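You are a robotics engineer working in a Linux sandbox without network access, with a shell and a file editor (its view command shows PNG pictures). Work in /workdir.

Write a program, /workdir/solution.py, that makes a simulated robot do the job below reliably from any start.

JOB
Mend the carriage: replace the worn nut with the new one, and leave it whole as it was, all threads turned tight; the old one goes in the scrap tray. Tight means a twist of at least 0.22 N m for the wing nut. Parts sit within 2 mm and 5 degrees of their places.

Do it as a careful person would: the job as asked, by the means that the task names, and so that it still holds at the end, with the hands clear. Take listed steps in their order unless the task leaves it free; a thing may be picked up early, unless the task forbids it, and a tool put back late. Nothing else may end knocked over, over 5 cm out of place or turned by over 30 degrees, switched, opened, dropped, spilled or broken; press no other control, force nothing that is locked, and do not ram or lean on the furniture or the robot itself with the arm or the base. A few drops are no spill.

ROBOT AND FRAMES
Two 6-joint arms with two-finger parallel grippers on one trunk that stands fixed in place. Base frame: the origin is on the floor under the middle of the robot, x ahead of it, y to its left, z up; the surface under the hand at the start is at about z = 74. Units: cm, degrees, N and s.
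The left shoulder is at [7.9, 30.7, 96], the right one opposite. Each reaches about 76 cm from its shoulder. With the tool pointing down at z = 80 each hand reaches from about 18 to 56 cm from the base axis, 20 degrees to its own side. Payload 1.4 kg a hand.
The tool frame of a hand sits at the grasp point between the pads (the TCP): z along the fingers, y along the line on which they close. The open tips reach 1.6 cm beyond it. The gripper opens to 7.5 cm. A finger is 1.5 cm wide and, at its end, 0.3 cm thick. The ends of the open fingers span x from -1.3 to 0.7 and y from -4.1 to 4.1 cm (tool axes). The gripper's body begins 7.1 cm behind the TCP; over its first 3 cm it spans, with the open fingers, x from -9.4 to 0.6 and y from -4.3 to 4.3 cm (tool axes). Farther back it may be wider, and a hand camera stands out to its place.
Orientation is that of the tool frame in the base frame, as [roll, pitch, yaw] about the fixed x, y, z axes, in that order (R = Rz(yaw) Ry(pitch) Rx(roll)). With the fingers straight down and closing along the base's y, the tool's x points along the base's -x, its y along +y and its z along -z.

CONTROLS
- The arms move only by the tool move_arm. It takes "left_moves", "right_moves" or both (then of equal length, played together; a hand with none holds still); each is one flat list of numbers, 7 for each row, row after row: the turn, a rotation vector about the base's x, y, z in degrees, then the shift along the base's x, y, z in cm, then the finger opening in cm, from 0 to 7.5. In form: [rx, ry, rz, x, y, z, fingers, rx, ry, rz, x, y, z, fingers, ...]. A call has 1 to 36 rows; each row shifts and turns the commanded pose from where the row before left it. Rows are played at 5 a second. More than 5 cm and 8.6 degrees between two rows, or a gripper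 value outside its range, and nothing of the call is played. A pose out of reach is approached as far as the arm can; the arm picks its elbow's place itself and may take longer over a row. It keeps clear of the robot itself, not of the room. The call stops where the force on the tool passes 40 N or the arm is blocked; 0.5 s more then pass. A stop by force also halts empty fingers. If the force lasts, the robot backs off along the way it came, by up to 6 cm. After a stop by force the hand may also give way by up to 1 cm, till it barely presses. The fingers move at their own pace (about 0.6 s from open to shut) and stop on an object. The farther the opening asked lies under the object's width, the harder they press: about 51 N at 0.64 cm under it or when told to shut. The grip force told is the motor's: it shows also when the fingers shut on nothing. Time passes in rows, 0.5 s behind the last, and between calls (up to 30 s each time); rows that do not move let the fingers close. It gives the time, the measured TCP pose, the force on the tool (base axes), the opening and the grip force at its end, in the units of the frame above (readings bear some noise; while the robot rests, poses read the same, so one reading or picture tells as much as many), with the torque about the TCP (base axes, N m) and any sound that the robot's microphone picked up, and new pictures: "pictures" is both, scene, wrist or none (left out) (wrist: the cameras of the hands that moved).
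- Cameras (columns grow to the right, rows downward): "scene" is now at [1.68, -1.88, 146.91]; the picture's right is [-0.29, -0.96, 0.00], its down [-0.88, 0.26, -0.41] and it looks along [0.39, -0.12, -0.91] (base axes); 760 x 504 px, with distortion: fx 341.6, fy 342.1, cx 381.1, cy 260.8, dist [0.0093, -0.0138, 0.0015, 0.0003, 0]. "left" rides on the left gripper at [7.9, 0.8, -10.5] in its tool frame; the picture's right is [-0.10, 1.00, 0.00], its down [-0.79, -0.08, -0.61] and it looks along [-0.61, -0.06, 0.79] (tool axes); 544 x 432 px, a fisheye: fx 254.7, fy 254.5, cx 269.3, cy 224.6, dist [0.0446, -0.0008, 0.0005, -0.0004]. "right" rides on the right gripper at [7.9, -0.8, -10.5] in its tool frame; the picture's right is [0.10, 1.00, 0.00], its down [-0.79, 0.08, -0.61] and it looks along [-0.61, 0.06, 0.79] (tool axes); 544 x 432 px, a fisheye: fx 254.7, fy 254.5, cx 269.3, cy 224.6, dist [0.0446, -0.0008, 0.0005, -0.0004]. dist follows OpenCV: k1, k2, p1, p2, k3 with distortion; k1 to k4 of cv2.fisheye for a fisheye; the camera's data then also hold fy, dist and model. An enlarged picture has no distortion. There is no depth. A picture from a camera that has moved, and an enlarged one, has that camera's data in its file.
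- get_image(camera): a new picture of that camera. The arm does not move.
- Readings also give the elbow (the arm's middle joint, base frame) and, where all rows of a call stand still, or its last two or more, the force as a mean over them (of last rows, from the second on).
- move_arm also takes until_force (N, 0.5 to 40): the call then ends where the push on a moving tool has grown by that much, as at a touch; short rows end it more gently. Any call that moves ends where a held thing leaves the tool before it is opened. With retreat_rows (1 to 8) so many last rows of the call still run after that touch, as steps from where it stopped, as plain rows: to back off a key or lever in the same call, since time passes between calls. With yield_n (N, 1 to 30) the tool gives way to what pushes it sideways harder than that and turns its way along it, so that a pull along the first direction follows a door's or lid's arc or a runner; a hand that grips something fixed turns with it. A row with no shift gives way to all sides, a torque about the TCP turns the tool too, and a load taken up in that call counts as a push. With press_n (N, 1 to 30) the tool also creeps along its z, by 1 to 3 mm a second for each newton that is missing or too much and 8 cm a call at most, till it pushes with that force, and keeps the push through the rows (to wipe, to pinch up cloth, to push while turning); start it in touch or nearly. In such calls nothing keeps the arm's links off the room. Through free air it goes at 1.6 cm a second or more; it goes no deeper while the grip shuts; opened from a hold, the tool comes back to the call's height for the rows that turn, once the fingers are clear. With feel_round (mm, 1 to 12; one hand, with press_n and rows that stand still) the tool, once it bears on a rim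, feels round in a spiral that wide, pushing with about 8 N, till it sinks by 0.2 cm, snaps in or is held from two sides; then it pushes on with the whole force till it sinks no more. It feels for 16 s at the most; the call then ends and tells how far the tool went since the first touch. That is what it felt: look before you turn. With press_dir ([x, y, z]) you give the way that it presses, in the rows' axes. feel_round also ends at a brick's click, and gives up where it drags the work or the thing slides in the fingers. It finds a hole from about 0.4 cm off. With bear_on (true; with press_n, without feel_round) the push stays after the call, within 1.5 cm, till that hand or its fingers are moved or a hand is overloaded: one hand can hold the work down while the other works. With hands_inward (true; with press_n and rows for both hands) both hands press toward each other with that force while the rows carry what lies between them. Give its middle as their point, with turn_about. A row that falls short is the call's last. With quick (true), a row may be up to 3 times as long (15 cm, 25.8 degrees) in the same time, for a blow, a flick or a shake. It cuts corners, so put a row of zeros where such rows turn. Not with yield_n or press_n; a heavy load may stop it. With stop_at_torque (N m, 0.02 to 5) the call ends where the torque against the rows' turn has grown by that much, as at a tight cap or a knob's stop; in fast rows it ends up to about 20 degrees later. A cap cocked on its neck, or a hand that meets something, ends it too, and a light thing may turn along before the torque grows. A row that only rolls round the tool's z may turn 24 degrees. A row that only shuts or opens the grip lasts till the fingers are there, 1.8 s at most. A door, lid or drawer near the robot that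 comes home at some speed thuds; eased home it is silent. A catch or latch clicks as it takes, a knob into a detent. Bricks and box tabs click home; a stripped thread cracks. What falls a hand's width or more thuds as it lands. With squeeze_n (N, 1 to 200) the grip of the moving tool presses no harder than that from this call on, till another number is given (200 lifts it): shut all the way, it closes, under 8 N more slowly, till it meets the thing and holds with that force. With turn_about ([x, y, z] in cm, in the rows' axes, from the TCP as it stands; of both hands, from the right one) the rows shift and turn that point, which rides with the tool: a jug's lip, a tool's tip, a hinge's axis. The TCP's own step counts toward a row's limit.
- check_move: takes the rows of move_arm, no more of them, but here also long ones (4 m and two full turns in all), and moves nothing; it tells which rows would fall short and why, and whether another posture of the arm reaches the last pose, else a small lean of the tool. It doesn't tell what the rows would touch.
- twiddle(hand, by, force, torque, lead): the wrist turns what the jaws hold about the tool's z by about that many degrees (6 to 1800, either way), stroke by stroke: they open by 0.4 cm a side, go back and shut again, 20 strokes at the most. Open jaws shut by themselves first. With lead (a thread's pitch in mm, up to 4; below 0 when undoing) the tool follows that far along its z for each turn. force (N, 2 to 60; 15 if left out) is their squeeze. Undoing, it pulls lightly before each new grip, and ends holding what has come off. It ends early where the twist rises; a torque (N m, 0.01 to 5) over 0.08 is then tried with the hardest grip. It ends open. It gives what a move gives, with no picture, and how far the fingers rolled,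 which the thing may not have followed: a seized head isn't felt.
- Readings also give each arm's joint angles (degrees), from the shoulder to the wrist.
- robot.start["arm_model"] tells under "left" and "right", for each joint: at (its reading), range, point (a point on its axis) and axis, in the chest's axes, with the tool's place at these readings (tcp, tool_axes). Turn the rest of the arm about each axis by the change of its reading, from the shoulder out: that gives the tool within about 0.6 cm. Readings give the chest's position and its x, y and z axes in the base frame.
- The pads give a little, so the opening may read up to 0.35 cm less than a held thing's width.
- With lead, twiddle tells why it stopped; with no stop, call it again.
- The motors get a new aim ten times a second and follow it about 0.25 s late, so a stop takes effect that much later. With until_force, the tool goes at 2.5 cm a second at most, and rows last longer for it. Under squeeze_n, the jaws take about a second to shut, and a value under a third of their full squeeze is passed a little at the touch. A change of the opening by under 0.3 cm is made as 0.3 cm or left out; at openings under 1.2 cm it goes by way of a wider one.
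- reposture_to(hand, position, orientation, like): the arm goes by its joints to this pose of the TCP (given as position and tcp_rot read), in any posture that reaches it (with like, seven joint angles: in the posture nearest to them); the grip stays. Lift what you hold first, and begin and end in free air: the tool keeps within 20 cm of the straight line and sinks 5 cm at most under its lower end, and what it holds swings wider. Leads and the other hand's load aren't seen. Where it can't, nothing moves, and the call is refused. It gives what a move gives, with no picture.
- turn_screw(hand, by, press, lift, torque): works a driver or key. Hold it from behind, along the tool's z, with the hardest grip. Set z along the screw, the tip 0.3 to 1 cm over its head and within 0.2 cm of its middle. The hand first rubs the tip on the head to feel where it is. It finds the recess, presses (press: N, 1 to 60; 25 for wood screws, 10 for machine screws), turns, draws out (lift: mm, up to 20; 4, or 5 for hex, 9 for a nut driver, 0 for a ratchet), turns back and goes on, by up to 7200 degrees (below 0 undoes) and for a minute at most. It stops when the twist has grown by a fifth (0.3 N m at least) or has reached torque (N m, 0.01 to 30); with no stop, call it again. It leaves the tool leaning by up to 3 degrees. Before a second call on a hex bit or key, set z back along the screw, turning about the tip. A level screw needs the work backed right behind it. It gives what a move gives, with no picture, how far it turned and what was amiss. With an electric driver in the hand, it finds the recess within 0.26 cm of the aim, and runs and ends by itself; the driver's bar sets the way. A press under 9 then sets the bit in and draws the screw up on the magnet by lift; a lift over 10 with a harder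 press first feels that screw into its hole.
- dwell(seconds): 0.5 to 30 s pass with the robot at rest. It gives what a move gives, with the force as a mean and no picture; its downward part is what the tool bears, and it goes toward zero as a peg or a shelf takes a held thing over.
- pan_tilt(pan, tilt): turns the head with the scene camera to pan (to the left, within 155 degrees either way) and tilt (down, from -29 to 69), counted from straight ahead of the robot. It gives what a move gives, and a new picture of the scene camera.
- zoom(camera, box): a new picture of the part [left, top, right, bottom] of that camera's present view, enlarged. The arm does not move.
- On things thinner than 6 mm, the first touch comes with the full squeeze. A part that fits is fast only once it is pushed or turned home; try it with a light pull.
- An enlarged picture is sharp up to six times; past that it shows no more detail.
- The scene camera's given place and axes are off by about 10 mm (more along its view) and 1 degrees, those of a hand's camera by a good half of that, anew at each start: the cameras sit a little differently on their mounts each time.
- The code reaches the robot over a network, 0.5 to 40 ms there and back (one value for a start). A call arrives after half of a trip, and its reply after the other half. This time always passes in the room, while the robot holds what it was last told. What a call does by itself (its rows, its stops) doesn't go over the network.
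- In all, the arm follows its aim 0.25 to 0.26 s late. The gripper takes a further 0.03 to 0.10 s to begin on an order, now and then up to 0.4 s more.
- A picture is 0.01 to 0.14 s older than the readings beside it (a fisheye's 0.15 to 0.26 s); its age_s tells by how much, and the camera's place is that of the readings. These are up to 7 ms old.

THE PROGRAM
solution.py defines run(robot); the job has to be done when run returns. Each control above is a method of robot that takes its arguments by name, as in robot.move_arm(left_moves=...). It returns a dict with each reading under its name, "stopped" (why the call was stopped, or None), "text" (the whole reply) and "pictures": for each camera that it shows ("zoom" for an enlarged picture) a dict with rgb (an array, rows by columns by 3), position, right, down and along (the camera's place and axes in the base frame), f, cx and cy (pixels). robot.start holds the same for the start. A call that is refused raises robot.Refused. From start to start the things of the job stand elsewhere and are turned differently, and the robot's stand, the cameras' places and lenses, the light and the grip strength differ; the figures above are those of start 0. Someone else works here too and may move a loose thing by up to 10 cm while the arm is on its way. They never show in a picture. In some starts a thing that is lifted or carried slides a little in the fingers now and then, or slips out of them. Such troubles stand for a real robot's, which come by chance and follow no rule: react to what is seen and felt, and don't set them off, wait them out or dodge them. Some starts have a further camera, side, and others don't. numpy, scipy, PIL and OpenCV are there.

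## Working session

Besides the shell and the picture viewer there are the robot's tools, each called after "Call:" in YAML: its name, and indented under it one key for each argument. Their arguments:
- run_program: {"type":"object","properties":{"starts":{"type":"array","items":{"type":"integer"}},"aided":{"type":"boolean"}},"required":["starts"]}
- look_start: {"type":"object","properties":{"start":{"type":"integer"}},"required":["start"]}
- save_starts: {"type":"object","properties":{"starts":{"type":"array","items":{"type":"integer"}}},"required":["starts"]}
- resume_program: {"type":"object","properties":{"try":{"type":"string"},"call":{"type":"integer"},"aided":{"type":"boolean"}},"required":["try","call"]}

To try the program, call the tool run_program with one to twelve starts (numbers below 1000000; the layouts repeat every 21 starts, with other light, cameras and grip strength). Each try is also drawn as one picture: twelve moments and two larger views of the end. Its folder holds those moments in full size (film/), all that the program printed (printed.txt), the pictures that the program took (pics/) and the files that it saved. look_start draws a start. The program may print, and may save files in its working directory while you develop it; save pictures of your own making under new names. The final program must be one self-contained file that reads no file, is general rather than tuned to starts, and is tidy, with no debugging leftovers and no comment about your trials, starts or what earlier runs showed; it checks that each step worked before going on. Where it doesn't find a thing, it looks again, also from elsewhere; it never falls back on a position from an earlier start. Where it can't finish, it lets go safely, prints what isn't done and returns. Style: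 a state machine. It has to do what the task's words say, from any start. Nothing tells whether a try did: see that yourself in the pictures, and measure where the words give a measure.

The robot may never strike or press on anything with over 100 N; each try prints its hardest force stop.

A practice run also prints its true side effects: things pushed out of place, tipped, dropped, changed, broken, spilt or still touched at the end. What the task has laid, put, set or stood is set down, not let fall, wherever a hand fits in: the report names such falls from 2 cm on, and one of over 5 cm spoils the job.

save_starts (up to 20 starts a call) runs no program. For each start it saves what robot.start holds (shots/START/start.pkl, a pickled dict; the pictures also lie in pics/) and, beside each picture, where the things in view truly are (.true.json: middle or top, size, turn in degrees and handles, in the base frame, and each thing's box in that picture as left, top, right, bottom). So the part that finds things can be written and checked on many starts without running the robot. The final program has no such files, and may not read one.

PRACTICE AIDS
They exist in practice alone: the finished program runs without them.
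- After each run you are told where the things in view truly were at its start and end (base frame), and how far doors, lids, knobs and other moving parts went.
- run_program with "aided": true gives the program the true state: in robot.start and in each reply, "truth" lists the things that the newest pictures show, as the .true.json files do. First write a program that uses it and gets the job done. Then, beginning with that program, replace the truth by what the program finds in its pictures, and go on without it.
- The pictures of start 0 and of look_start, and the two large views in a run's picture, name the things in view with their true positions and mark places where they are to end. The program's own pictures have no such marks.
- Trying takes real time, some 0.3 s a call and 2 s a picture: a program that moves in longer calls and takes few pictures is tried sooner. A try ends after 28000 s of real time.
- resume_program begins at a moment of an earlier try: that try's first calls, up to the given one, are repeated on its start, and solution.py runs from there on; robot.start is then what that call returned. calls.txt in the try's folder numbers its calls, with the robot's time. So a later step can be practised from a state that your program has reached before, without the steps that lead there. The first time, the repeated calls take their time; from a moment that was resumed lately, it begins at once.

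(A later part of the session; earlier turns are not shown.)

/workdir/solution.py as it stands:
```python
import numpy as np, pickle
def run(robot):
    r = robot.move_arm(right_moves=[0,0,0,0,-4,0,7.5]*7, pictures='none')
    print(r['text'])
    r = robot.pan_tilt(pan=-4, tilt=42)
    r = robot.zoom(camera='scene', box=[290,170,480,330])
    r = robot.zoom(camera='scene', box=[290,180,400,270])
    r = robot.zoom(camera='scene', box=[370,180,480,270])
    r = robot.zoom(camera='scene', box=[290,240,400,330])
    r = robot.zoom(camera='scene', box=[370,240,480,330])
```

```bash
mkdir -p /workdir/dev && cd /workdir/dev && cat > core.py <<'EOF'
import numpy as np, pickle, cv2
from scipy.spatial.transform import Rotation as Ro
np.set_printoptions(precision=2,suppress=True,linewidth=170)
def rv(v): return Ro.from_rotvec(np.radians(np.asarray(v,float))).as_matrix()
def tov(R): return np.degrees(Ro.from_matrix(R).as_rotvec())
def rpy(a): return Ro.from_euler('xyz',a,degrees=True).as_matrix()
def Rz(a): return rv([0,0,a])
DOWN=np.diag([-1.,1,-1])
def tool(yaw=0,pitch=0): return Rz(yaw)@rv([0,-pitch,0])@DOWN
class Kin:
    def __init__(s,m):
        k=[0,1,3,4,5,6]
        s.P=np.array(m['point'])[k]+[0,0,96]; A=np.array(m['axis'])[k]; s.A=A/np.linalg.norm(A,axis=1)[:,None]
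        s.at=np.array(m['at'])[k]; s.rng=np.array(m['range'])[k]
        s.p=np.array(m['tcp'])+[0,0,96]; s.R=Ro.from_matrix(np.array(m['tool_axes']).T).as_matrix()
    def fk(s,q):
        R=np.eye(3);t=np.zeros(3);ax=[];pt=[]
        for j in range(6):
            ax.append(R@s.A[j]);pt.append(R@s.P[j]+t)
            Q=cv2.Rodrigues(s.A[j]*np.radians(q[j]-s.at[j]))[0]
            t=t+R@(s.P[j]-Q@s.P[j]);R=R@Q
        p=R@s.p+t;ax=np.array(ax);pt=np.array(pt)
        return p,R@s.R,np.r_[np.cross(ax,p-pt).T,ax.T]
    def ik(s,p,R,q=None,n=60):
        q=np.array(s.at if q is None else q,float)
        for i in range(n):
            p0,R0,J=s.fk(q)
            e=np.r_[p-p0,20*cv2.Rodrigues(R@R0.T)[0].ravel()]
            if np.abs(e).max()<1e-3: break
            J[3:]*=20
            dq=np.degrees(np.linalg.solve(J.T@J+.5*np.eye(6),J.T@e))
            dq*=min(1,15/np.abs(dq).max())
            q=np.clip(q+dq,s.rng[:,0],s.rng[:,1]); q[2]=max(q[2],14.5)
        return q,np.linalg.norm(e)
class Hand:
    def __init__(s,robot,side):
        s.r=robot;s.side=side;s.read(robot.start);s.cp=s.p.copy();s.cR=s.R.copy();s.g=s.w
        s.kin=Kin(robot.start['arm_model'][side]) if 'arm_model' in robot.start else None
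    def read(s,r):
        s.last=r;k=s.side+'_'
        s.p=np.array(r[k+'position']);s.R=rpy(r[k+'tcp_rot']);s.w=r[k+'grip_width'];s.f=np.array(r[k+'wrist_force']);s.tq=np.array(r[k+'torque']);s.q=np.array(r[k+'joint angles'])[[0,1,3,4,5,6]]
        return r
    def show(s,tag=''):
        r=s.last
        print(f"{tag} t={r['time_s']} p={s.p} dp={s.p-s.cp} dR={tov(s.R@s.cR.T)} w={s.w} gf={r[s.side+'_gripper_force']} f={s.f} tq={s.tq} q={s.q} stop={r['stopped']}")
    def rows(s,rows,**k):
        k.setdefault('pictures','none')
        r=s.r.move_arm(**{s.side+'_moves':[float(x) for x in np.ravel(rows)]},**k)
        for x in rows: s.cR=rv(x[:3])@s.cR;s.cp=s.cp+x[3:6];s.g=x[6]
        return s.read(r)
    def go(s,p=None,R=None,g=None,v=3,w=7,hold=0,**k):
        p=s.cp if p is None else np.array(p,float);R=s.cR if R is None else R;g=s.g if g is None else g
        d=p-s.cp;a=tov(R@s.cR.T);n=max(1,int(np.ceil(max(np.linalg.norm(d)/v,np.linalg.norm(a)/w))))
        rows=[np.r_[a/n,d/n,g]]*n+[np.r_[np.zeros(6),g]]*hold
        while len(rows)>36: s.rows(rows[:36],pictures='none');rows=rows[36:]
        return s.rows(rows,**k)
EOF
cat > reach.py <<'EOF'
from core import *
d=pickle.load(open('../shots/0/start.pkl','rb'))
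K={s:Kin(d['arm_model'][s]) for s in ('left','right')}
for cx,cy in [(48.5,-8),(48.5,-3),(48.5,2),(48.5,12),(53.5,7),(53.5,12),(53.5,17)]:
  for dy in (-6.4,0,6.4):
    for s in K:
      out=''
      for yaw in range(-180,181,15):
        q,e=K[s].ik(np.array([cx,cy+dy,80.5]),tool(yaw),q=K[s].at*[1,1,1,1,1,0]+[0,0,0,0,0,np.clip(yaw*(1 if s=='left' else -1),-90,90)])
        out+='#' if e<.05 and q[2]>30 else '+' if e<.05 else '.'
      print(cx,cy,dy,s.ljust(5),out[:12],out[12],out[13:])
EOF
python3 reach.py
```

```text
48.5 -8 -6.4 left  ............ . ............
48.5 -8 -6.4 right ......###### # #########...
48.5 -8 0 left  ............ . ............
48.5 -8 0 right ......###### # ##########..
48.5 -8 6.4 left  ..#+........ . ...+#.......
48.5 -8 6.4 right .......###.. . ......+###..
48.5 -3 -6.4 left  ............ . ............
48.5 -3 -6.4 right ......###### # #########...
48.5 -3 0 left  ..#......... . ....#.......
48.5 -3 0 right ......####+. . .....+####..
48.5 -3 6.4 left  ..####+..... . .#####......
48.5 -3 6.4 right .......+.... . .........+..
48.5 2 -6.4 left  ............ . ............
48.5 2 -6.4 right ......#####+ . ....+#####..
48.5 2 0 left  ..###+...... . ..###.......
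48.5 2 0 right .......#+... . ........+#..
48.5 2 6.4 left  ...######### # ######......
48.5 2 6.4 right ............ . ............
48.5 12 -6.4 left  ..######+... + ######......
48.5 12 -6.4 right ............ . ............
48.5 12 0 left  ...######### # ######......
48.5 12 0 right ............ . ............
48.5 12 6.4 left  ...######### # #######.....
48.5 12 6.4 right ............ . ............
53.5 7 -6.4 left  ............ . ............
53.5 7 -6.4 right ............ . ............
53.5 7 0 left  ...#+....... . ....##......
53.5 7 0 right ............ . ............
53.5 7 6.4 left  ...####+.... . ..####......
53.5 7 6.4 right ............ . ............
53.5 12 -6.4 left  ...#........ . ....+#......
53.5 12 -6.4 right ............ . ............
53.5 12 0 left  ...###+..... . ..+###......
53.5 12 0 right ............ . ............
53.5 12 6.4 left  ...######+.. . +######.....
53.5 12 6.4 right ............ . ............
53.5 17 -6.4 left  ...###...... . ...###......
53.5 17 -6.4 right ............ . ............
53.5 17 0 left  ...#####+... . .+#####.....
53.5 17 0 right ............ . ............
53.5 17 6.4 left  ....######## # #######.....
53.5 17 6.4 right ............ . ............
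```

```bash
cd /workdir/dev && cat > e1.py <<'EOF'
def run(robot):
    H=Hand(robot,'right'); log=[]
    def snap(tag,boxes):
        H.show(tag)
        for b in boxes:
            r=robot.zoom(camera='right',box=b); log.append((tag,{k:v for k,v in H.last.items() if k!='pictures'},r['pictures']['zoom']))
    H.go([40,-8,90],tool(0),hold=2,pictures='wrist'); snap('a',[[120,60,420,360]])
    H.go([47,-8,87],tool(0),hold=2,pictures='wrist'); snap('b',[[120,40,420,340]])
    H.go([48.5,-14.4,84],tool(0),hold=2,pictures='wrist'); snap('c',[[170,60,370,260],[230,110,330,210]])
    H.go(g=3,hold=3,pictures='wrist'); snap('d',[[170,60,370,260]])
    H.go(g=0,hold=3,pictures='wrist'); snap('e',[[170,60,370,260]])
    H.go(g=7.5,hold=3)
    H.go([48.5,-14.4,85],tool(80),hold=2,pictures='wrist'); snap('f',[[120,40,420,340]])
    H.go([48.5,-14.4,85],tool(-60),hold=2,pictures='wrist'); snap('g',[[120,40,420,340]])
    H.go([48.5,-8,86],tool(20,20),hold=2,pictures='wrist'); snap('h',[[120,40,420,340]])
    H.go([46,-8,84],tool(0,35),hold=2,pictures='wrist'); snap('i',[[120,40,420,340]])
    H.go([52,-8,88],tool(20,20),hold=2,pictures='wrist'); snap('j',[[120,20,420,320]])
    pickle.dump(log,open('log.pkl','wb'))
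EOF
cat core.py e1.py > ../solution.py
```

```text
(no output)
```

Call:
run_program:
  starts: [0]
  aided: true

```text
start 0: the program ran to its end; ended at 26 s after 22 calls; force stops 0; side effects: none; picture: runs/004_start0/film.png
truly, at the start (base frame, cm): new nut middle [62.6, -0.2, 76.0], turned -75.0 degrees; keeper plate middle [48.5, -8.0, 78.4], turned -90.0 degrees; wing nut middle [48.5, -1.6, 79.9], turned -90.0 degrees; wing nut middle [48.5, -14.4, 79.9], turned -90.0 degrees; worn nut middle [48.5, -8.0, 79.2], turned -90.0 degrees; scrap tray top [51.0, -44.0, 74.4], turned -93.0 degrees; scrap tray middle [51.0, -44.0, 75.4], turned -93.0 degrees
truly, at the end (base frame, cm): new nut middle [62.6, -0.2, 76.0], turned -75.0 degrees; keeper plate middle [48.5, -8.0, 78.4], turned -90.0 degrees; wing nut middle [48.5, -1.6, 79.9], turned -90.0 degrees; wing nut middle [48.5, -14.4, 79.9], turned -90.0 degrees; worn nut middle [48.5, -8.0, 79.2], turned -90.0 degrees; scrap tray top [51.0, -44.0, 74.4], turned -93.0 degrees; leaflet middle [85.5, -20.9, 87.3], turned -106.0 degrees; scrap tray middle [51.0, -44.0, 75.4], turned -93.0 degrees
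a t=2.4 p=[40.2  -7.99 90.09] dp=[0.2  0.01 0.09] dR=[ 0.5 -0.3 -0.2] w=7.49 gf=0.0 f=[-0.9 -0.9 -0.1] tq=[ 0.01 -0.01  0.03] q=[29.6 40.3 68.  71.2 89.7 29.8] stop=None
b t=4.0 p=[46.94 -7.78 86.74] dp=[-0.06  0.22 -0.26] dR=[-0.   0.1  0.1] w=7.49 gf=0.0 f=[-6.1 -2.6 -1.5] tq=[ 0.03  0.   -0.01] q=[26.1 62.7 35.  82.4 89.9 26. ] stop=None
c t=5.5 p=[ 48.36 -14.29  83.8 ] dp=[-0.14  0.11 -0.2 ] dR=[-0.1  0.4  0.1] w=7.49 gf=0.0 f=[ 1.   0.8 -1.7] tq=[-0.02  0.01 -0.03] q=[18.6 58.  50.7 71.7 90.  18.5] stop=None
d t=7.4 p=[ 48.37 -14.34  83.92] dp=[-0.13  0.06 -0.08] dR=[-0.2  0.3  0.1] w=3.04 gf=0.1 f=[-0.4  0.3  0.2] tq=[ 0.02 -0.04 -0.05] q=[18.5 57.8 50.8 71.7 90.1 18.5] stop=None
e t=8.9 p=[ 48.54 -14.28  84.01] dp=[0.04 0.12 0.01] dR=[-0.1  0.1  0.1] w=0.0 gf=35.1 f=[1.3 0.7 0.1] tq=[-0.02  0.   -0.01] q=[18.5 58.1 50.1 72.  90.1 18.4] stop=None
f t=14.1 p=[ 48.5  -14.38  84.73] dp=[ 0.    0.02 -0.27] dR=[-0.14  0.33 -0.  ] w=7.46 gf=0.0 f=[ 1.8 -0.6 -0.1] tq=[-0.03  0.   -0.04] q=[ 24.7  52.   59.8  68.6  90.  -55.3] stop=None
g t=19.2 p=[ 48.37 -14.26  84.62] dp=[-0.13  0.14 -0.38] dR=[-0.2   0.35  0.4 ] w=7.46 gf=0.1 f=[ 1.8  0.  -0.7] tq=[0.03 0.01 0.03] q=[15.  48.  67.2 65.2 90.1 74.6] stop=None
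h t=22.6 p=[48.52 -8.18 85.6 ] dp=[ 0.02 -0.18 -0.4 ] dR=[-0.14  0.38 -0.4 ] w=7.46 gf=0.0 f=[1.1 1.2 0. ] tq=[ 0.   -0.01 -0.01] q=[27.4 41.3 76.5 42.7 92.7  7.4] stop=None
i t=24.4 p=[45.98 -8.09 83.68] dp=[-0.02 -0.09 -0.32] dR=[-0.08  0.3   0.04] w=7.46 gf=0.1 f=[1.1 1.2 0.1] tq=[-0.01  0.06  0.04] q=[ 32.7  29.6 104.4  15.8 107.9  27.7] stop=None
j t=26.2 p=[51.9  -7.87 88.09] dp=[-0.1   0.13  0.09] dR=[-0.07 -0.35  0.03] w=7.46 gf=0.0 f=[-3.5 -2.4 -0.5] tq=[-0.02 -0.06 -0.03] q=[26.  47.9 59.4 52.5 92.2  5.5] stop=None
```

```bash
cd /workdir/dev && cat > mont.py <<'EOF'
import sys
from PIL import Image, ImageDraw
out=sys.argv[1]; cols=int(sys.argv[2]); size=int(sys.argv[3]); fs=sys.argv[4:]
ims=[Image.open(f).convert('RGB') for f in fs]
ims=[i.resize((size,int(i.size[1]*size/i.size[0])),Image.LANCZOS) for i in ims]
h=max(i.size[1] for i in ims)
W=Image.new('RGB',(cols*size,h*((len(ims)+cols-1)//cols)))
for k,i in enumerate(ims):
    ImageDraw.Draw(i).text((2,2),fs[k].split('/')[-1],fill=(255,255,0))
    W.paste(i,((k%cols)*size,(k//cols)*h))
W.save(out)
EOF
ls ../runs/004_start0 ../runs/004_start0/pics | tr '\n' ' '; python3 mont.py ../pics/m.png 4 480 ../runs/004_start0/pics/*zoom.png
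```

```text
../runs/004_start0: calls.txt film film.png log.pkl pics printed.txt solution.py  ../runs/004_start0/pics: 000_left.json 000_left.png 000_right.json 000_right.png 000_scene.json 000_scene.png 001_right.json 001_right.png 002_zoom.json 002_zoom.png 003_right.json 003_right.png 004_zoom.json 004_zoom.png 005_right.json 005_right.png 007_zoom.json 007_zoom.png 008_zoom.json 008_zoom.png 009_right.json 009_right.png 010_zoom.json 010_zoom.png 011_right.json 011_right.png 012_zoom.json 012_zoom.png 015_right.json 015_right.png 016_zoom.json 016_zoom.png 017_right.json 017_right.png 019_zoom.json 019_zoom.png 020_right.json 020_right.png 021_zoom.json 021_zoom.png 022_right.json 022_right.png 024_zoom.json 024_zoom.png 025_right.json 025_right.png 026_zoom.json 026_zoom.png 
```

View /workdir/pics/m.png

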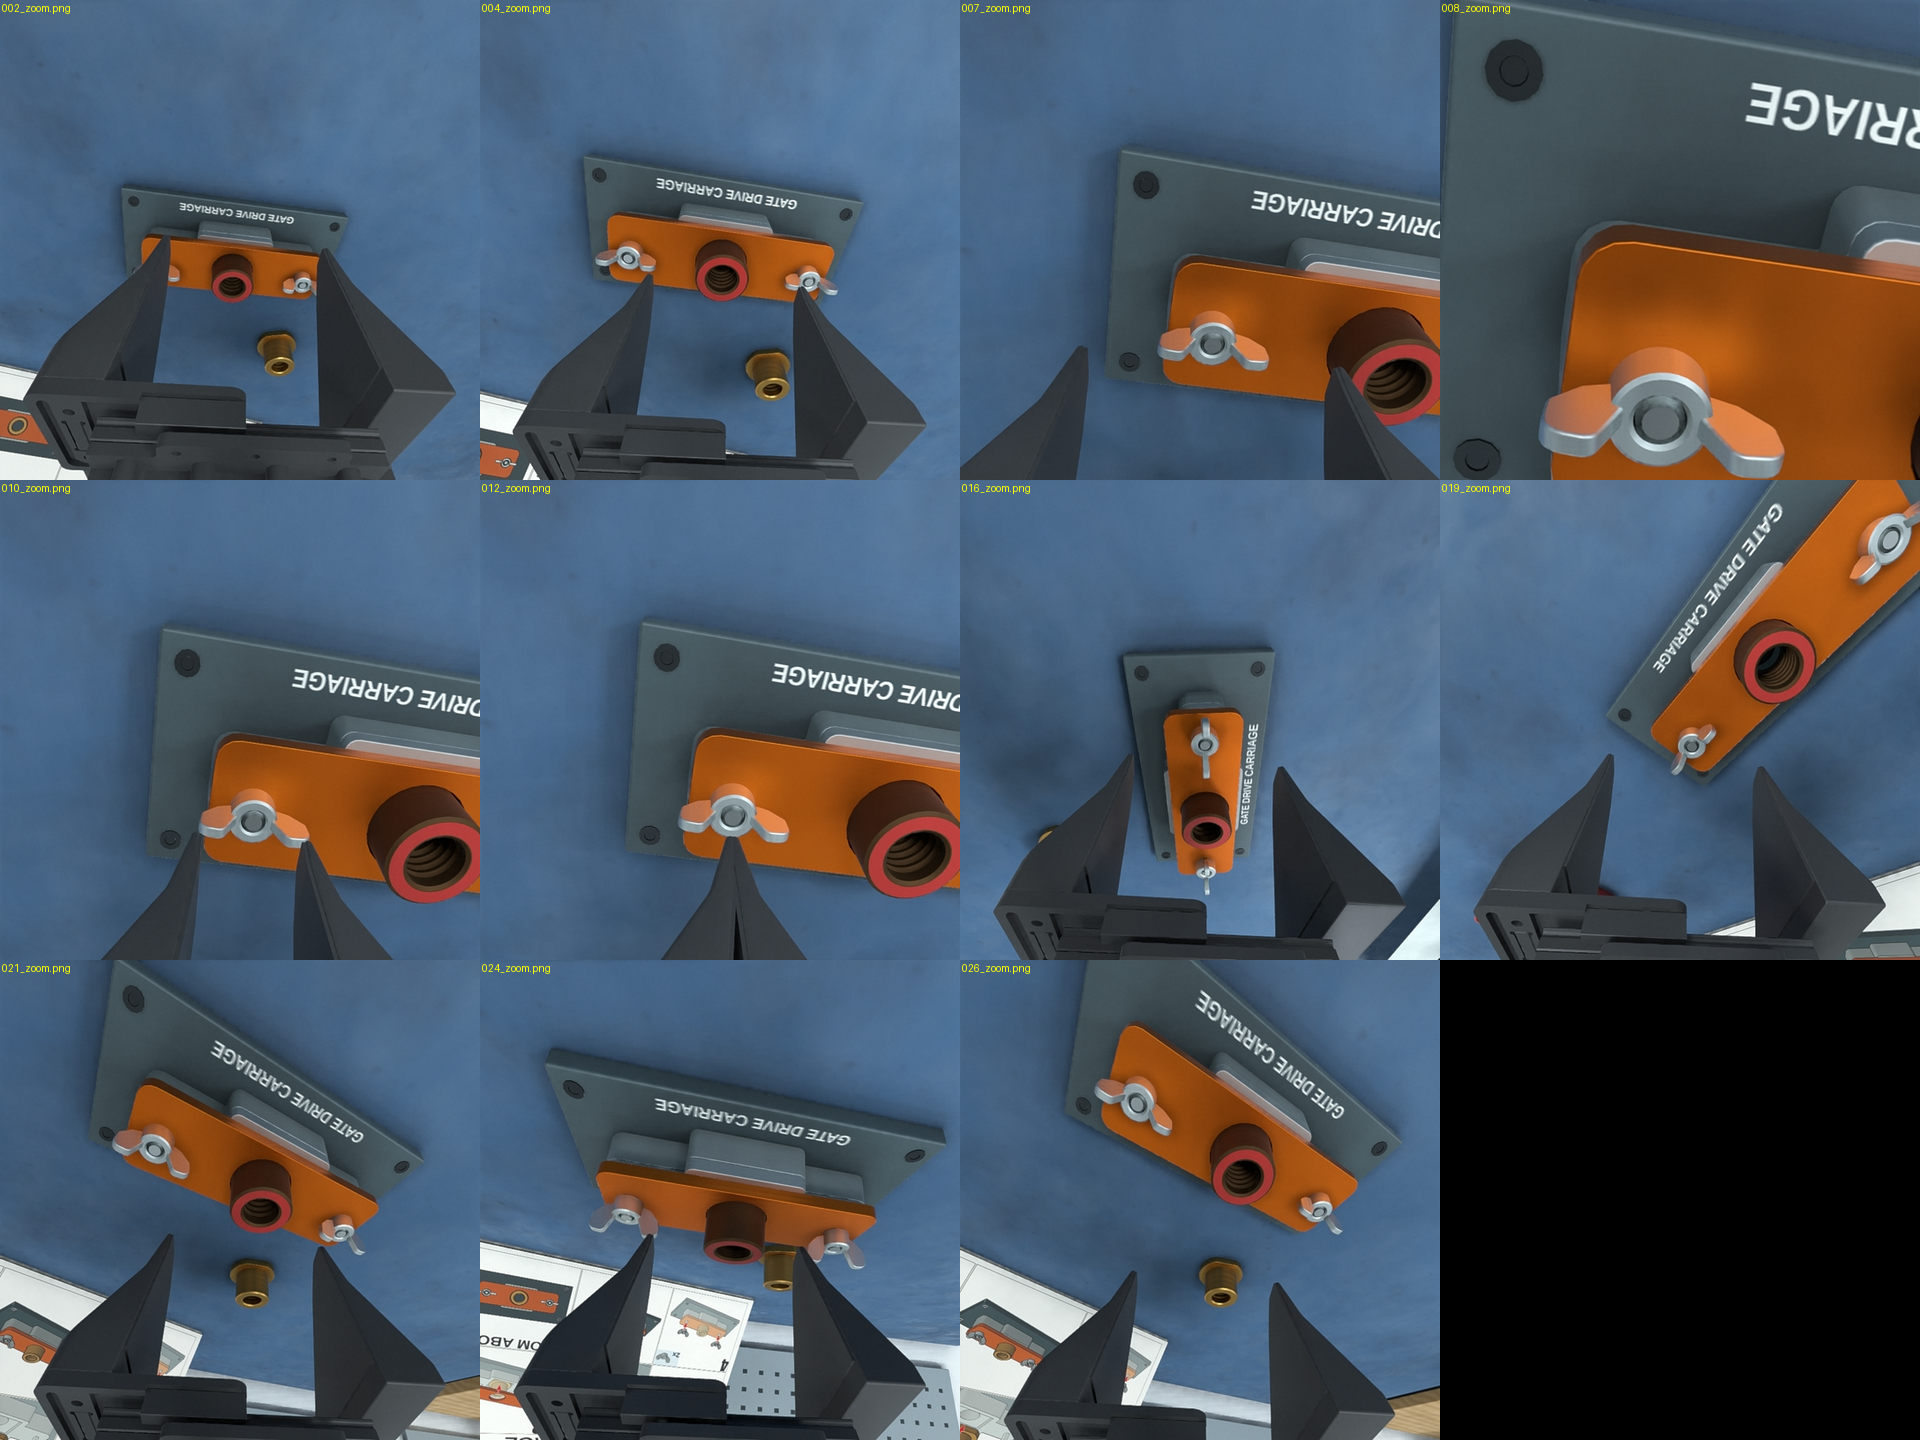

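```bash
cd /workdir/dev && cat > vis0.py <<'EOF'
from core import *
from scipy.ndimage import map_coordinates, gaussian_filter1d
from scipy.optimize import least_squares
import json
from PIL import Image
def T(R=np.eye(3),p=(0,0,0)):
    M=np.eye(4);M[:3,:3]=R;M[:3,3]=p;return M
def ap(M,X): return np.asarray(X)@M[:3,:3].T+M[:3,3]
inv=np.linalg.inv
class Cam:
    def __init__(s,d):
        s.img=np.asarray(d['rgb']);s.f=d['f'];s.c=np.array([d['cx'],d['cy']])
        s.T=T(Ro.from_matrix(np.c_[d['right'],d['down'],d['along']]).as_matrix(),d['position'])
    def px(s,X): return X[...,:2]/X[...,2:]*s.f+s.c
    def ray(s,uv): uv=np.asarray(uv,float); return np.concatenate([(uv-s.c)/s.f,np.ones(uv.shape[:-1]+(1,))],-1)
def load(f):
    d=json.load(open(f.replace('.png','.json')));d['rgb']=np.array(Image.open(f).convert('RGB'));return Cam(d)
def rectify(c,M,z,ext=(7,12),k=40):
    xs=np.arange(ext[0],-ext[0],-1/k);ys=np.arange(ext[1],-ext[1],-1/k)
    X=np.stack(np.broadcast_arrays(xs[:,None],ys[None],z),-1)
    uv=c.px(ap(M,X)).astype(np.float32)
    return cv2.remap(c.img,uv[...,0],uv[...,1],cv2.INTER_CUBIC)
EOF
cat > g1.py <<'EOF'
from vis0 import *
c=load('../runs/004_start0/pics/004_zoom.png')
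im=cv2.resize(c.img[140:380,90:460],None,fx=4,fy=4,interpolation=cv2.INTER_CUBIC)
for x in range(100,460,20):
    cv2.line(im,((x-90)*4+2,0),((x-90)*4+2,10),(255,255,0));cv2.putText(im,str(x),((x-90)*4-10,22),0,.4,(255,255,0))
for y in range(140,380,20):
    cv2.line(im,(0,(y-140)*4+2),(10,(y-140)*4+2),(255,255,0));cv2.putText(im,str(y),(12,(y-140)*4+5),0,.4,(255,255,0))
Image.fromarray(im).save('../pics/m.png')
EOF
python3 g1.py
```

```text
(no output)
```

View /workdir/pics/m.png

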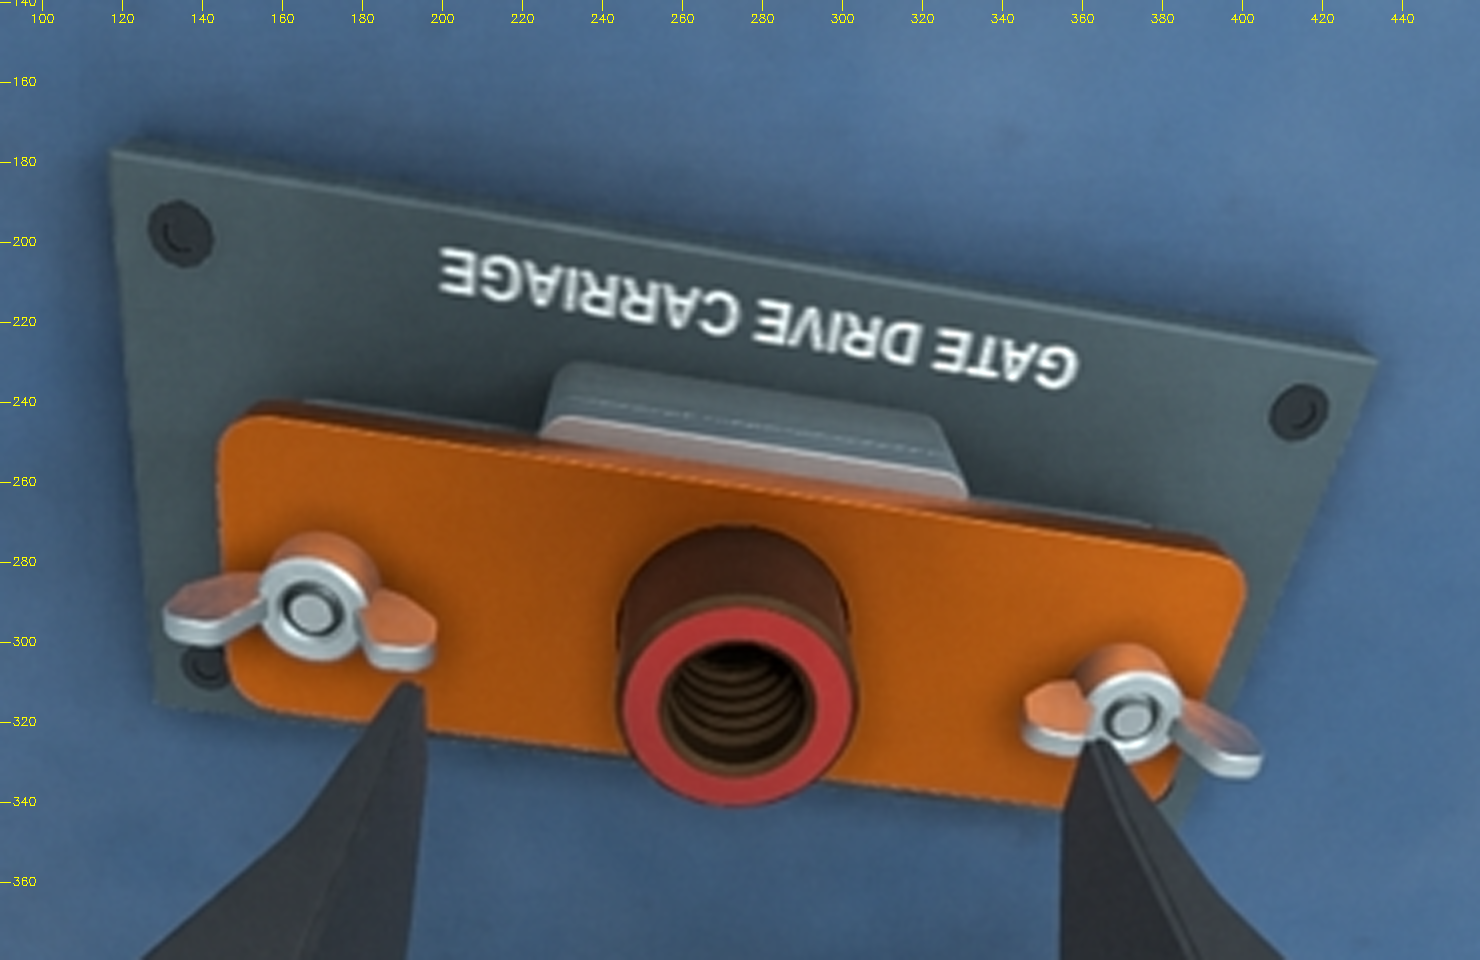

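```bash
cd /workdir/dev && cat > g2.py <<'EOF'
from vis0 import *
D='../runs/004_start0/pics/'
k=544/480
def m(x,y,c,r): return ((x-480*c)*k,(y-480*r)*k)
obs={'004':{'sR':(167.75,291.5),'sL':(372.5,319),'ring':(274,315.75),'c--':(134.75,198),'c-+':(414.25,242.5),'c+-':(141.5,306),'b--':(117.5,177.75),'b-+':(433.75,230),'b+-':(127.75,316),'p--':(142.75,242),'p-+':(403.75,278.5),'p+-':(146.5,316.5),'p++':(378.25,343.25)},
'021':{'sR':m(156,1149,0,2),'sL':m(343,1233,0,2),'ring':m(260,1211,0,2),'c--':m(133,998,0,2),'c-+':m(401,1166,0,2),'b-+':m(423,1161,0,2),'b+-':m(89,1140,0,2)},
'024':{'sR':m(626,1217,1,2),'sL':m(836,1249,1,2),'ring':m(734,1251,1,2),'c--':m(573,1089,1,2),'c-+':m(914,1156,1,2),'b--':m(545,1064,1,2),'b-+':m(946,1144,1,2)},
'016':{'sR':m(1205,745,2,1),'ring':m(1206,831,2,1),'sL':m(1206,872,2,1),'c+-':m(1142,673,2,1),'c--':m(1258,668,2,1),'c++':m(1166,855,2,1),'c-+':m(1239,851,2,1),'b+-':m(1123,655,2,1),'b--':m(1275,650,2,1)},
'026':{'sR':m(1138,1105,2,2),'sL':m(1321,1212,2,2),'ring':m(1243,1177,2,2),'c-+':m(1379,1148,2,2),'c+-':m(1083,1105,2,2),'b-+':m(1402,1142,2,2),'b+-':m(1064,1111,2,2)}}
cams={n:load(D+n+'_zoom.png') for n in obs}
M0={n:inv(c.T)@T(p=(48.5,-8,74)) for n,c in cams.items()}
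def pt(n,g):
    sg={'-':-1,'+':1}
    if n[0]=='s': return [0,6.4*(1 if n[1]=='L' else -1),g[0]]
    if n=='ring': return [0,0,7.2]
    a,b=sg[n[1]],sg[n[2]]
    return {'c':[a*g[1],b*g[2],g[5]],'b':[a*g[3],b*g[4],g[5]],'p':[a*2.5,b*8,4.8]}[n[0]]
def poses(x): return {n:M0[n]@T(rv(x[6+6*i:9+6*i]),x[9+6*i:12+6*i]) for i,n in enumerate(obs)}
def res(x):
    P=poses(x);return np.concatenate([cams[n].px(ap(P[n],pt(a,x)))-u for n in obs for a,u in obs[n].items()])
s=least_squares(res,np.r_[5.8,4,9,5,10,1,np.zeros(6*len(obs))]);print(s.x[:6],np.std(s.fun));print(s.x[6:].reshape(-1,6))
P=poses(s.x);pickle.dump(P,open('P.pkl','wb'))
Image.fromarray(np.vstack([np.hstack([rectify(cams[n],P[n],z,k=35) for z in (s.x[5],4.8)]) for n in ('004','016')])).save('../pics/m.png')
EOF
python3 g2.py
```

```text
[ 6.03  3.88  9.43  4.92 10.45  1.34] 0.6631768069144609
[[-0.99 -2.89 -3.42  1.6   0.57 -1.07]
 [ 0.75 -3.14 -3.65  1.5   1.69 -0.48]
 [ 2.13 -4.89 -3.98  1.97  1.18  0.32]
 [-0.67 -2.44 -3.32  0.29  1.17 -0.99]
 [ 0.31 -2.26 -4.05  1.62  1.69 -0.56]]
```

View /workdir/pics/m.png

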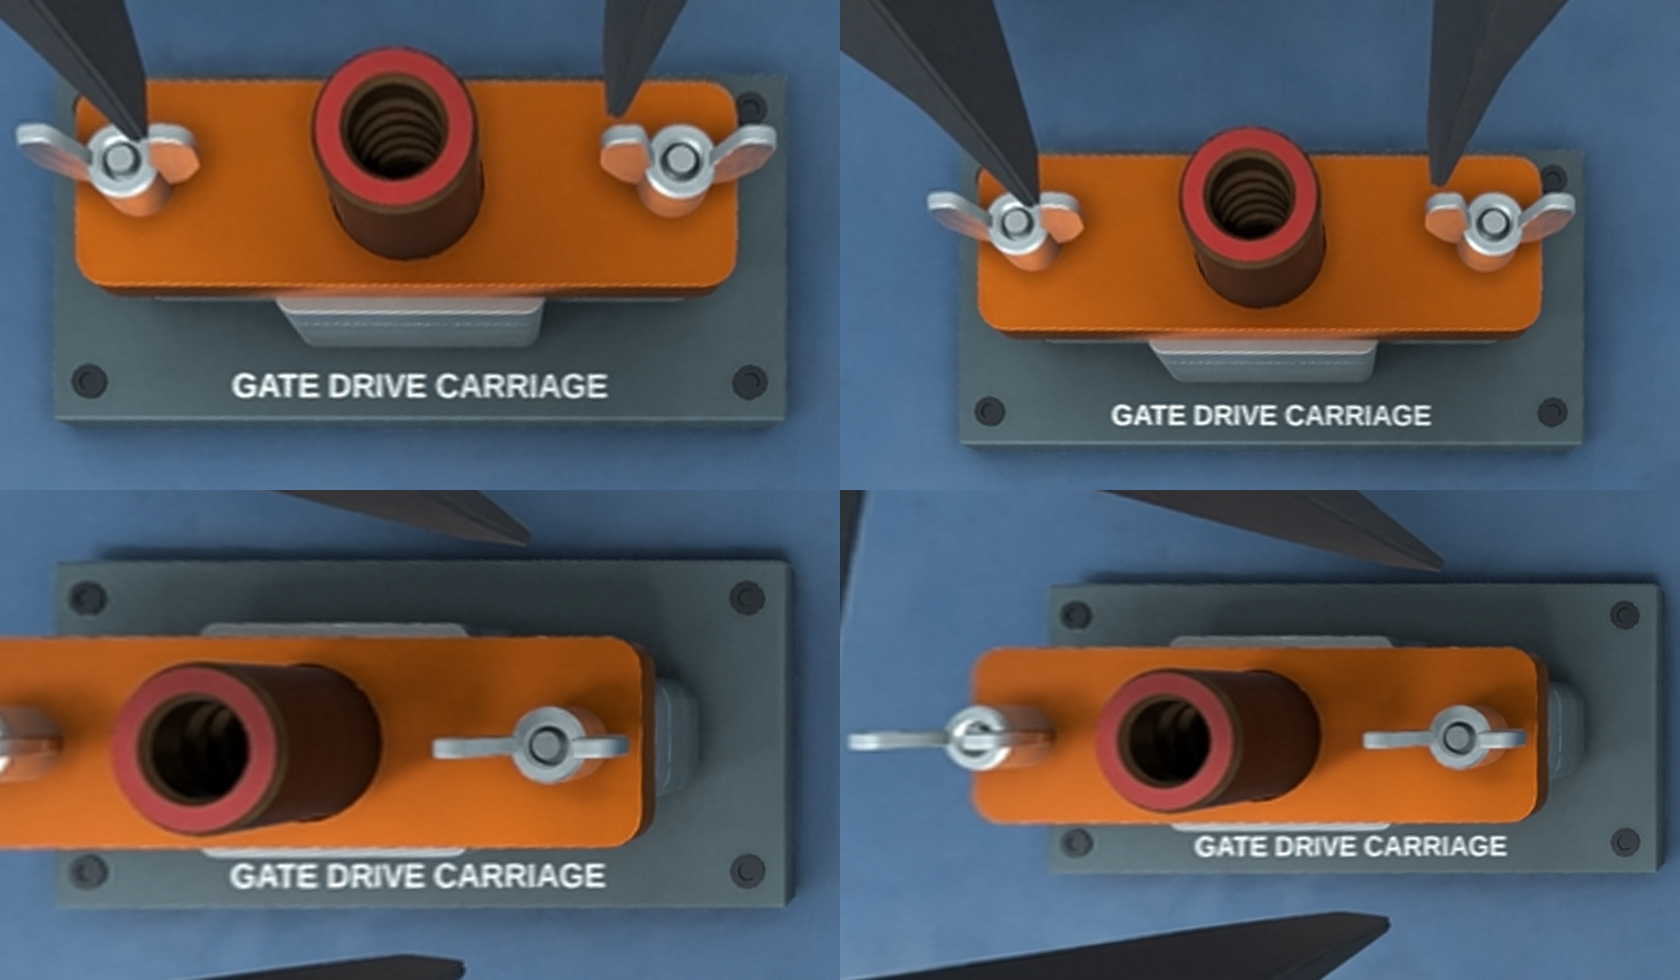

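```bash
cd /workdir/dev && cat > e2.py <<'EOF'
def run(robot):
    H=Hand(robot,'right'); L=Hand(robot,'left')
    H.go([32,-4,92],tool(0),g=7.5,hold=2); H.show('r')
    L.go([32,12,93],tool(-90,45),hold=2,pictures='wrist'); L.show('l')
    robot.zoom(camera='left',box=[190,110,350,270])
    robot.zoom(camera='right',box=[150,100,400,350])
    H.go(g=0,hold=3)
    robot.zoom(camera='left',box=[190,110,350,270])
    robot.zoom(camera='left',box=[230,160,320,250])
    robot.zoom(camera='right',box=[220,170,320,270])
    H.go(R=tool(90),g=1.7,hold=3);H.show('r')
    robot.zoom(camera='left',box=[190,110,350,270])
    robot.zoom(camera='left',box=[230,160,320,250])
    robot.zoom(camera='right',box=[220,170,320,270])
EOF
cat core.py e2.py > ../solution.py
```

```text
(no output)
```

Call:
run_program:
  starts: [0]

```text
start 0: the program ran to its end; ended at 12 s after 12 calls; force stops 0; side effects: none; picture: runs/005_start0/film.png
truly, at the start (base frame, cm): new nut middle [62.6, -0.2, 76.0], turned -75.0 degrees; keeper plate middle [48.5, -8.0, 78.4], turned -90.0 degrees; wing nut middle [48.5, -1.6, 79.9], turned -90.0 degrees; wing nut middle [48.5, -14.4, 79.9], turned -90.0 degrees; worn nut middle [48.5, -8.0, 79.2], turned -90.0 degrees; scrap tray top [51.0, -44.0, 74.4], turned -93.0 degrees; scrap tray middle [51.0, -44.0, 75.4], turned -93.0 degrees
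truly, at the end (base frame, cm): new nut middle [62.6, -0.2, 76.0], turned -75.0 degrees; keeper plate middle [48.5, -8.0, 78.4], turned -90.0 degrees; wing nut middle [48.5, -1.6, 79.9], turned -90.0 degrees; wing nut middle [48.5, -14.4, 79.9], turned -90.0 degrees; worn nut middle [48.5, -8.0, 79.2], turned -90.0 degrees
r t=2.1 p=[32.24 -4.01 92.14] dp=[ 0.24 -0.01  0.14] dR=[ 0.5 -0.  -0.2] w=7.49 gf=0.0 f=[-0.3 -0.9  0. ] tq=[0.01 0.02 0.03] q=[40.1 29.4 80.8 69.5 89.6 40.3] stop=None
l t=6.1 p=[32.14 12.16 93.27] dp=[0.14 0.16 0.27] dR=[0.3  0.07 0.23] w=7.49 gf=0.1 f=[-0.5  0.7  1. ] tq=[ 0.01  0.03 -0.02] q=[ 19.5  -1.7 122.1  41.3  48.5 -63.2] stop=None
r t=11.8 p=[32.09 -4.1  91.88] dp=[ 0.09 -0.1  -0.12] dR=[-0.1  0.2 -0.4] w=1.71 gf=0.1 f=[1.3 1.4 0.7] tq=[ 0.   -0.04 -0.06] q=[ 49.2  29.7  81.   69.5  89.9 -40.4] stop=None
```

```bash
cd /workdir/dev && python3 mont.py ../pics/m.png 4 440 ../runs/005_start0/pics/*zoom.png
```

```text
(no output)
```

View /workdir/pics/m.png

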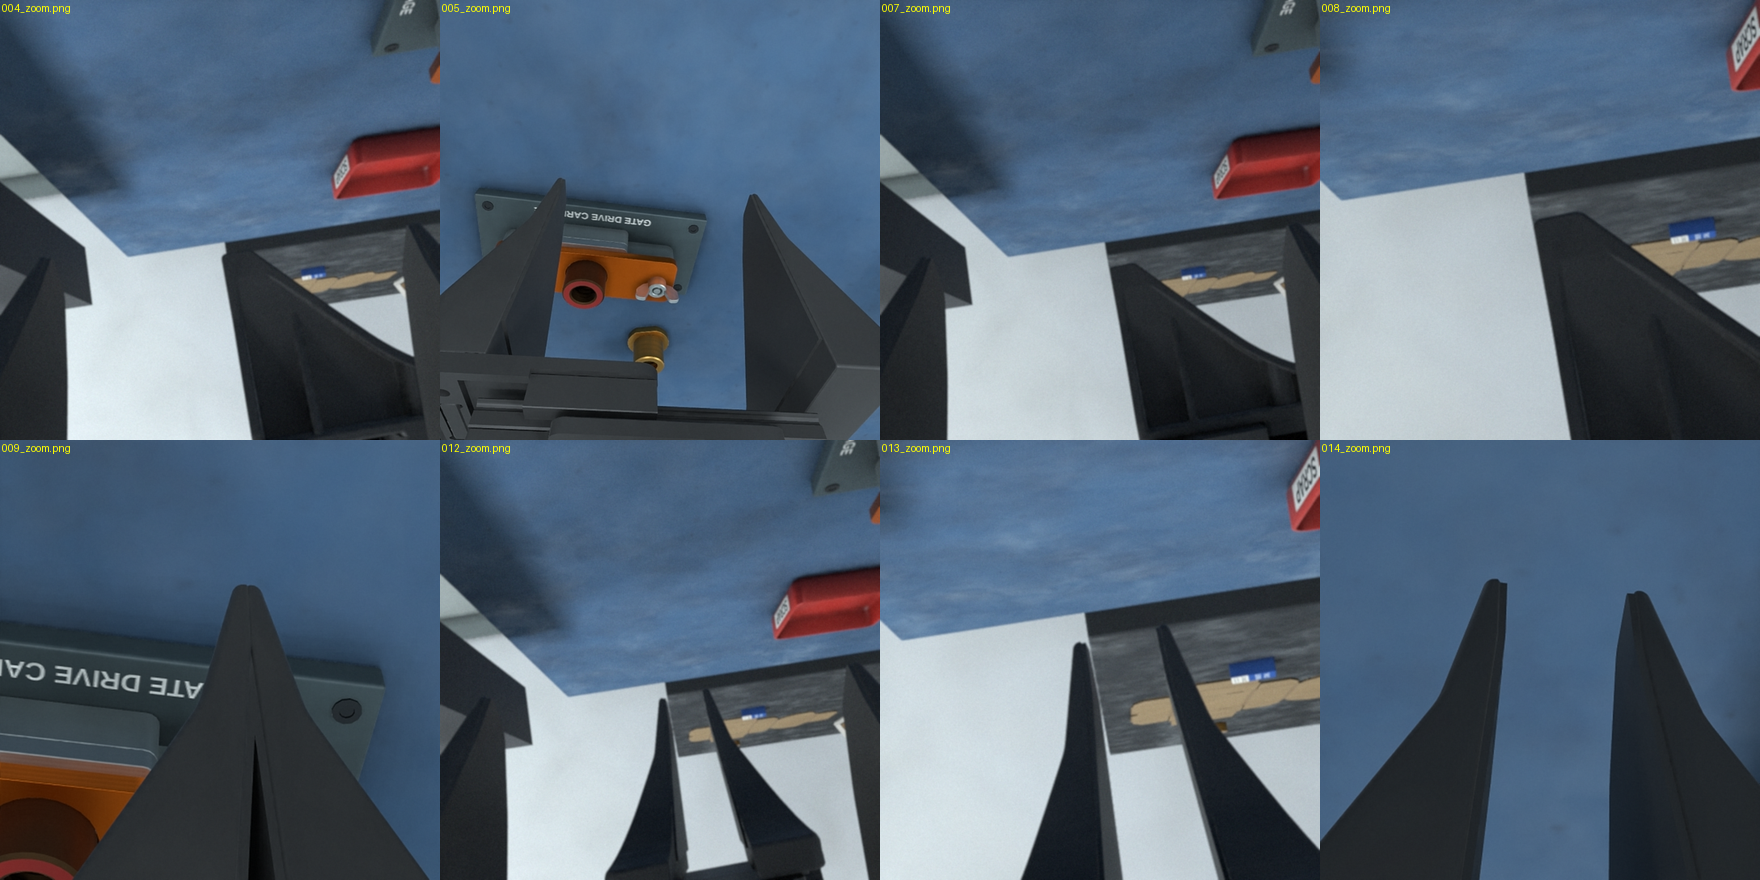

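```bash
cd /workdir/dev && cat > g3.py <<'EOF'
from vis0 import *
import matplotlib
EOF
python3 g3.py 2>&1 | tail -1; cat > g3.py <<'EOF'
from vis0 import *
d=pickle.load(open('../shots/0/start.pkl','rb'))
H=T(rpy(d['right_tcp_rot']),d['right_position'])
MT=inv(H)@Cam(d['pictures']['right']).T
print(np.round(MT,4))
Hl=T(rpy(d['left_tcp_rot']),d['left_position']);print(np.round(inv(Hl)@Cam(d['pictures']['left']).T,4))
ims=[];
for f,w in [('004_start0/pics/004',7.49),('005_start0/pics/005',7.49),('004_start0/pics/010',3.04),('005_start0/pics/014',1.71),('005_start0/pics/009',0)]:
    c=load('../runs/'+f+'_zoom.png')
    # rectify onto plane x=0.6 of nominal tool frame
    k=60
    row=[]
    for s in (-1,1):
        zs=np.arange(2.6,-4,-1/k);ys=s*w/2+np.arange(-1.5,1.5,1/k)+s*.5
        X=np.stack(np.broadcast_arrays(0.6,ys[None],zs[:,None]),-1)
        uv=c.px(ap(inv(MT),X)).astype(np.float32)
        im=cv2.remap(c.img,uv[...,0],uv[...,1],cv2.INTER_CUBIC)
        im=(255*(im/255)**.6).astype(np.uint8)
        for z in (1.6,0,-1,-2,-3): cv2.line(im,(0,int((2.6-z)*k)),(8,int((2.6-z)*k)),(255,255,0))
        x0=int((1.5-s*.5)*k);im[::4,x0]=(255,0,0)
        row.append(im)
    ims.append(np.hstack(row))
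top=np.hstack(ims)
c=load('../runs/005_start0/pics/007_zoom.png')
Hr=T(tool(0),[32.24,-4.01,92.14]);k=50
zs=np.arange(3,-6,-1/k);xs=np.arange(-8,4,1/k)
X=np.stack(np.broadcast_arrays(xs[None],0,zs[:,None]),-1)
uv=c.px(ap(inv(c.T)@Hr,X)).astype(np.float32)
im=cv2.remap(c.img,uv[...,0],uv[...,1],cv2.INTER_CUBIC);im=(255*(im/255)**.5).astype(np.uint8)
im[::k,::3]=(255,255,0);im[::3,::k]=(255,255,0)
W=np.zeros((top.shape[0]+im.shape[0],top.shape[1],3),np.uint8);W[:top.shape[0]]=top;W[top.shape[0]:,:im.shape[1]]=im
Image.fromarray(W).save('../pics/m.png')
EOF
python3 g3.py
```

```text
ModuleNotFoundError: No module named 'matplotlib'
[[  0.1   -0.79  -0.61   7.91]
 [  1.     0.08   0.06  -0.8 ]
 [  0.    -0.61   0.79 -10.37]
 [  0.     0.     0.     1.  ]]
[[ -0.1   -0.79  -0.61   8.  ]
 [  1.    -0.08  -0.06   0.69]
 [ -0.    -0.61   0.79 -10.48]
 [  0.     0.     0.     1.  ]]
```

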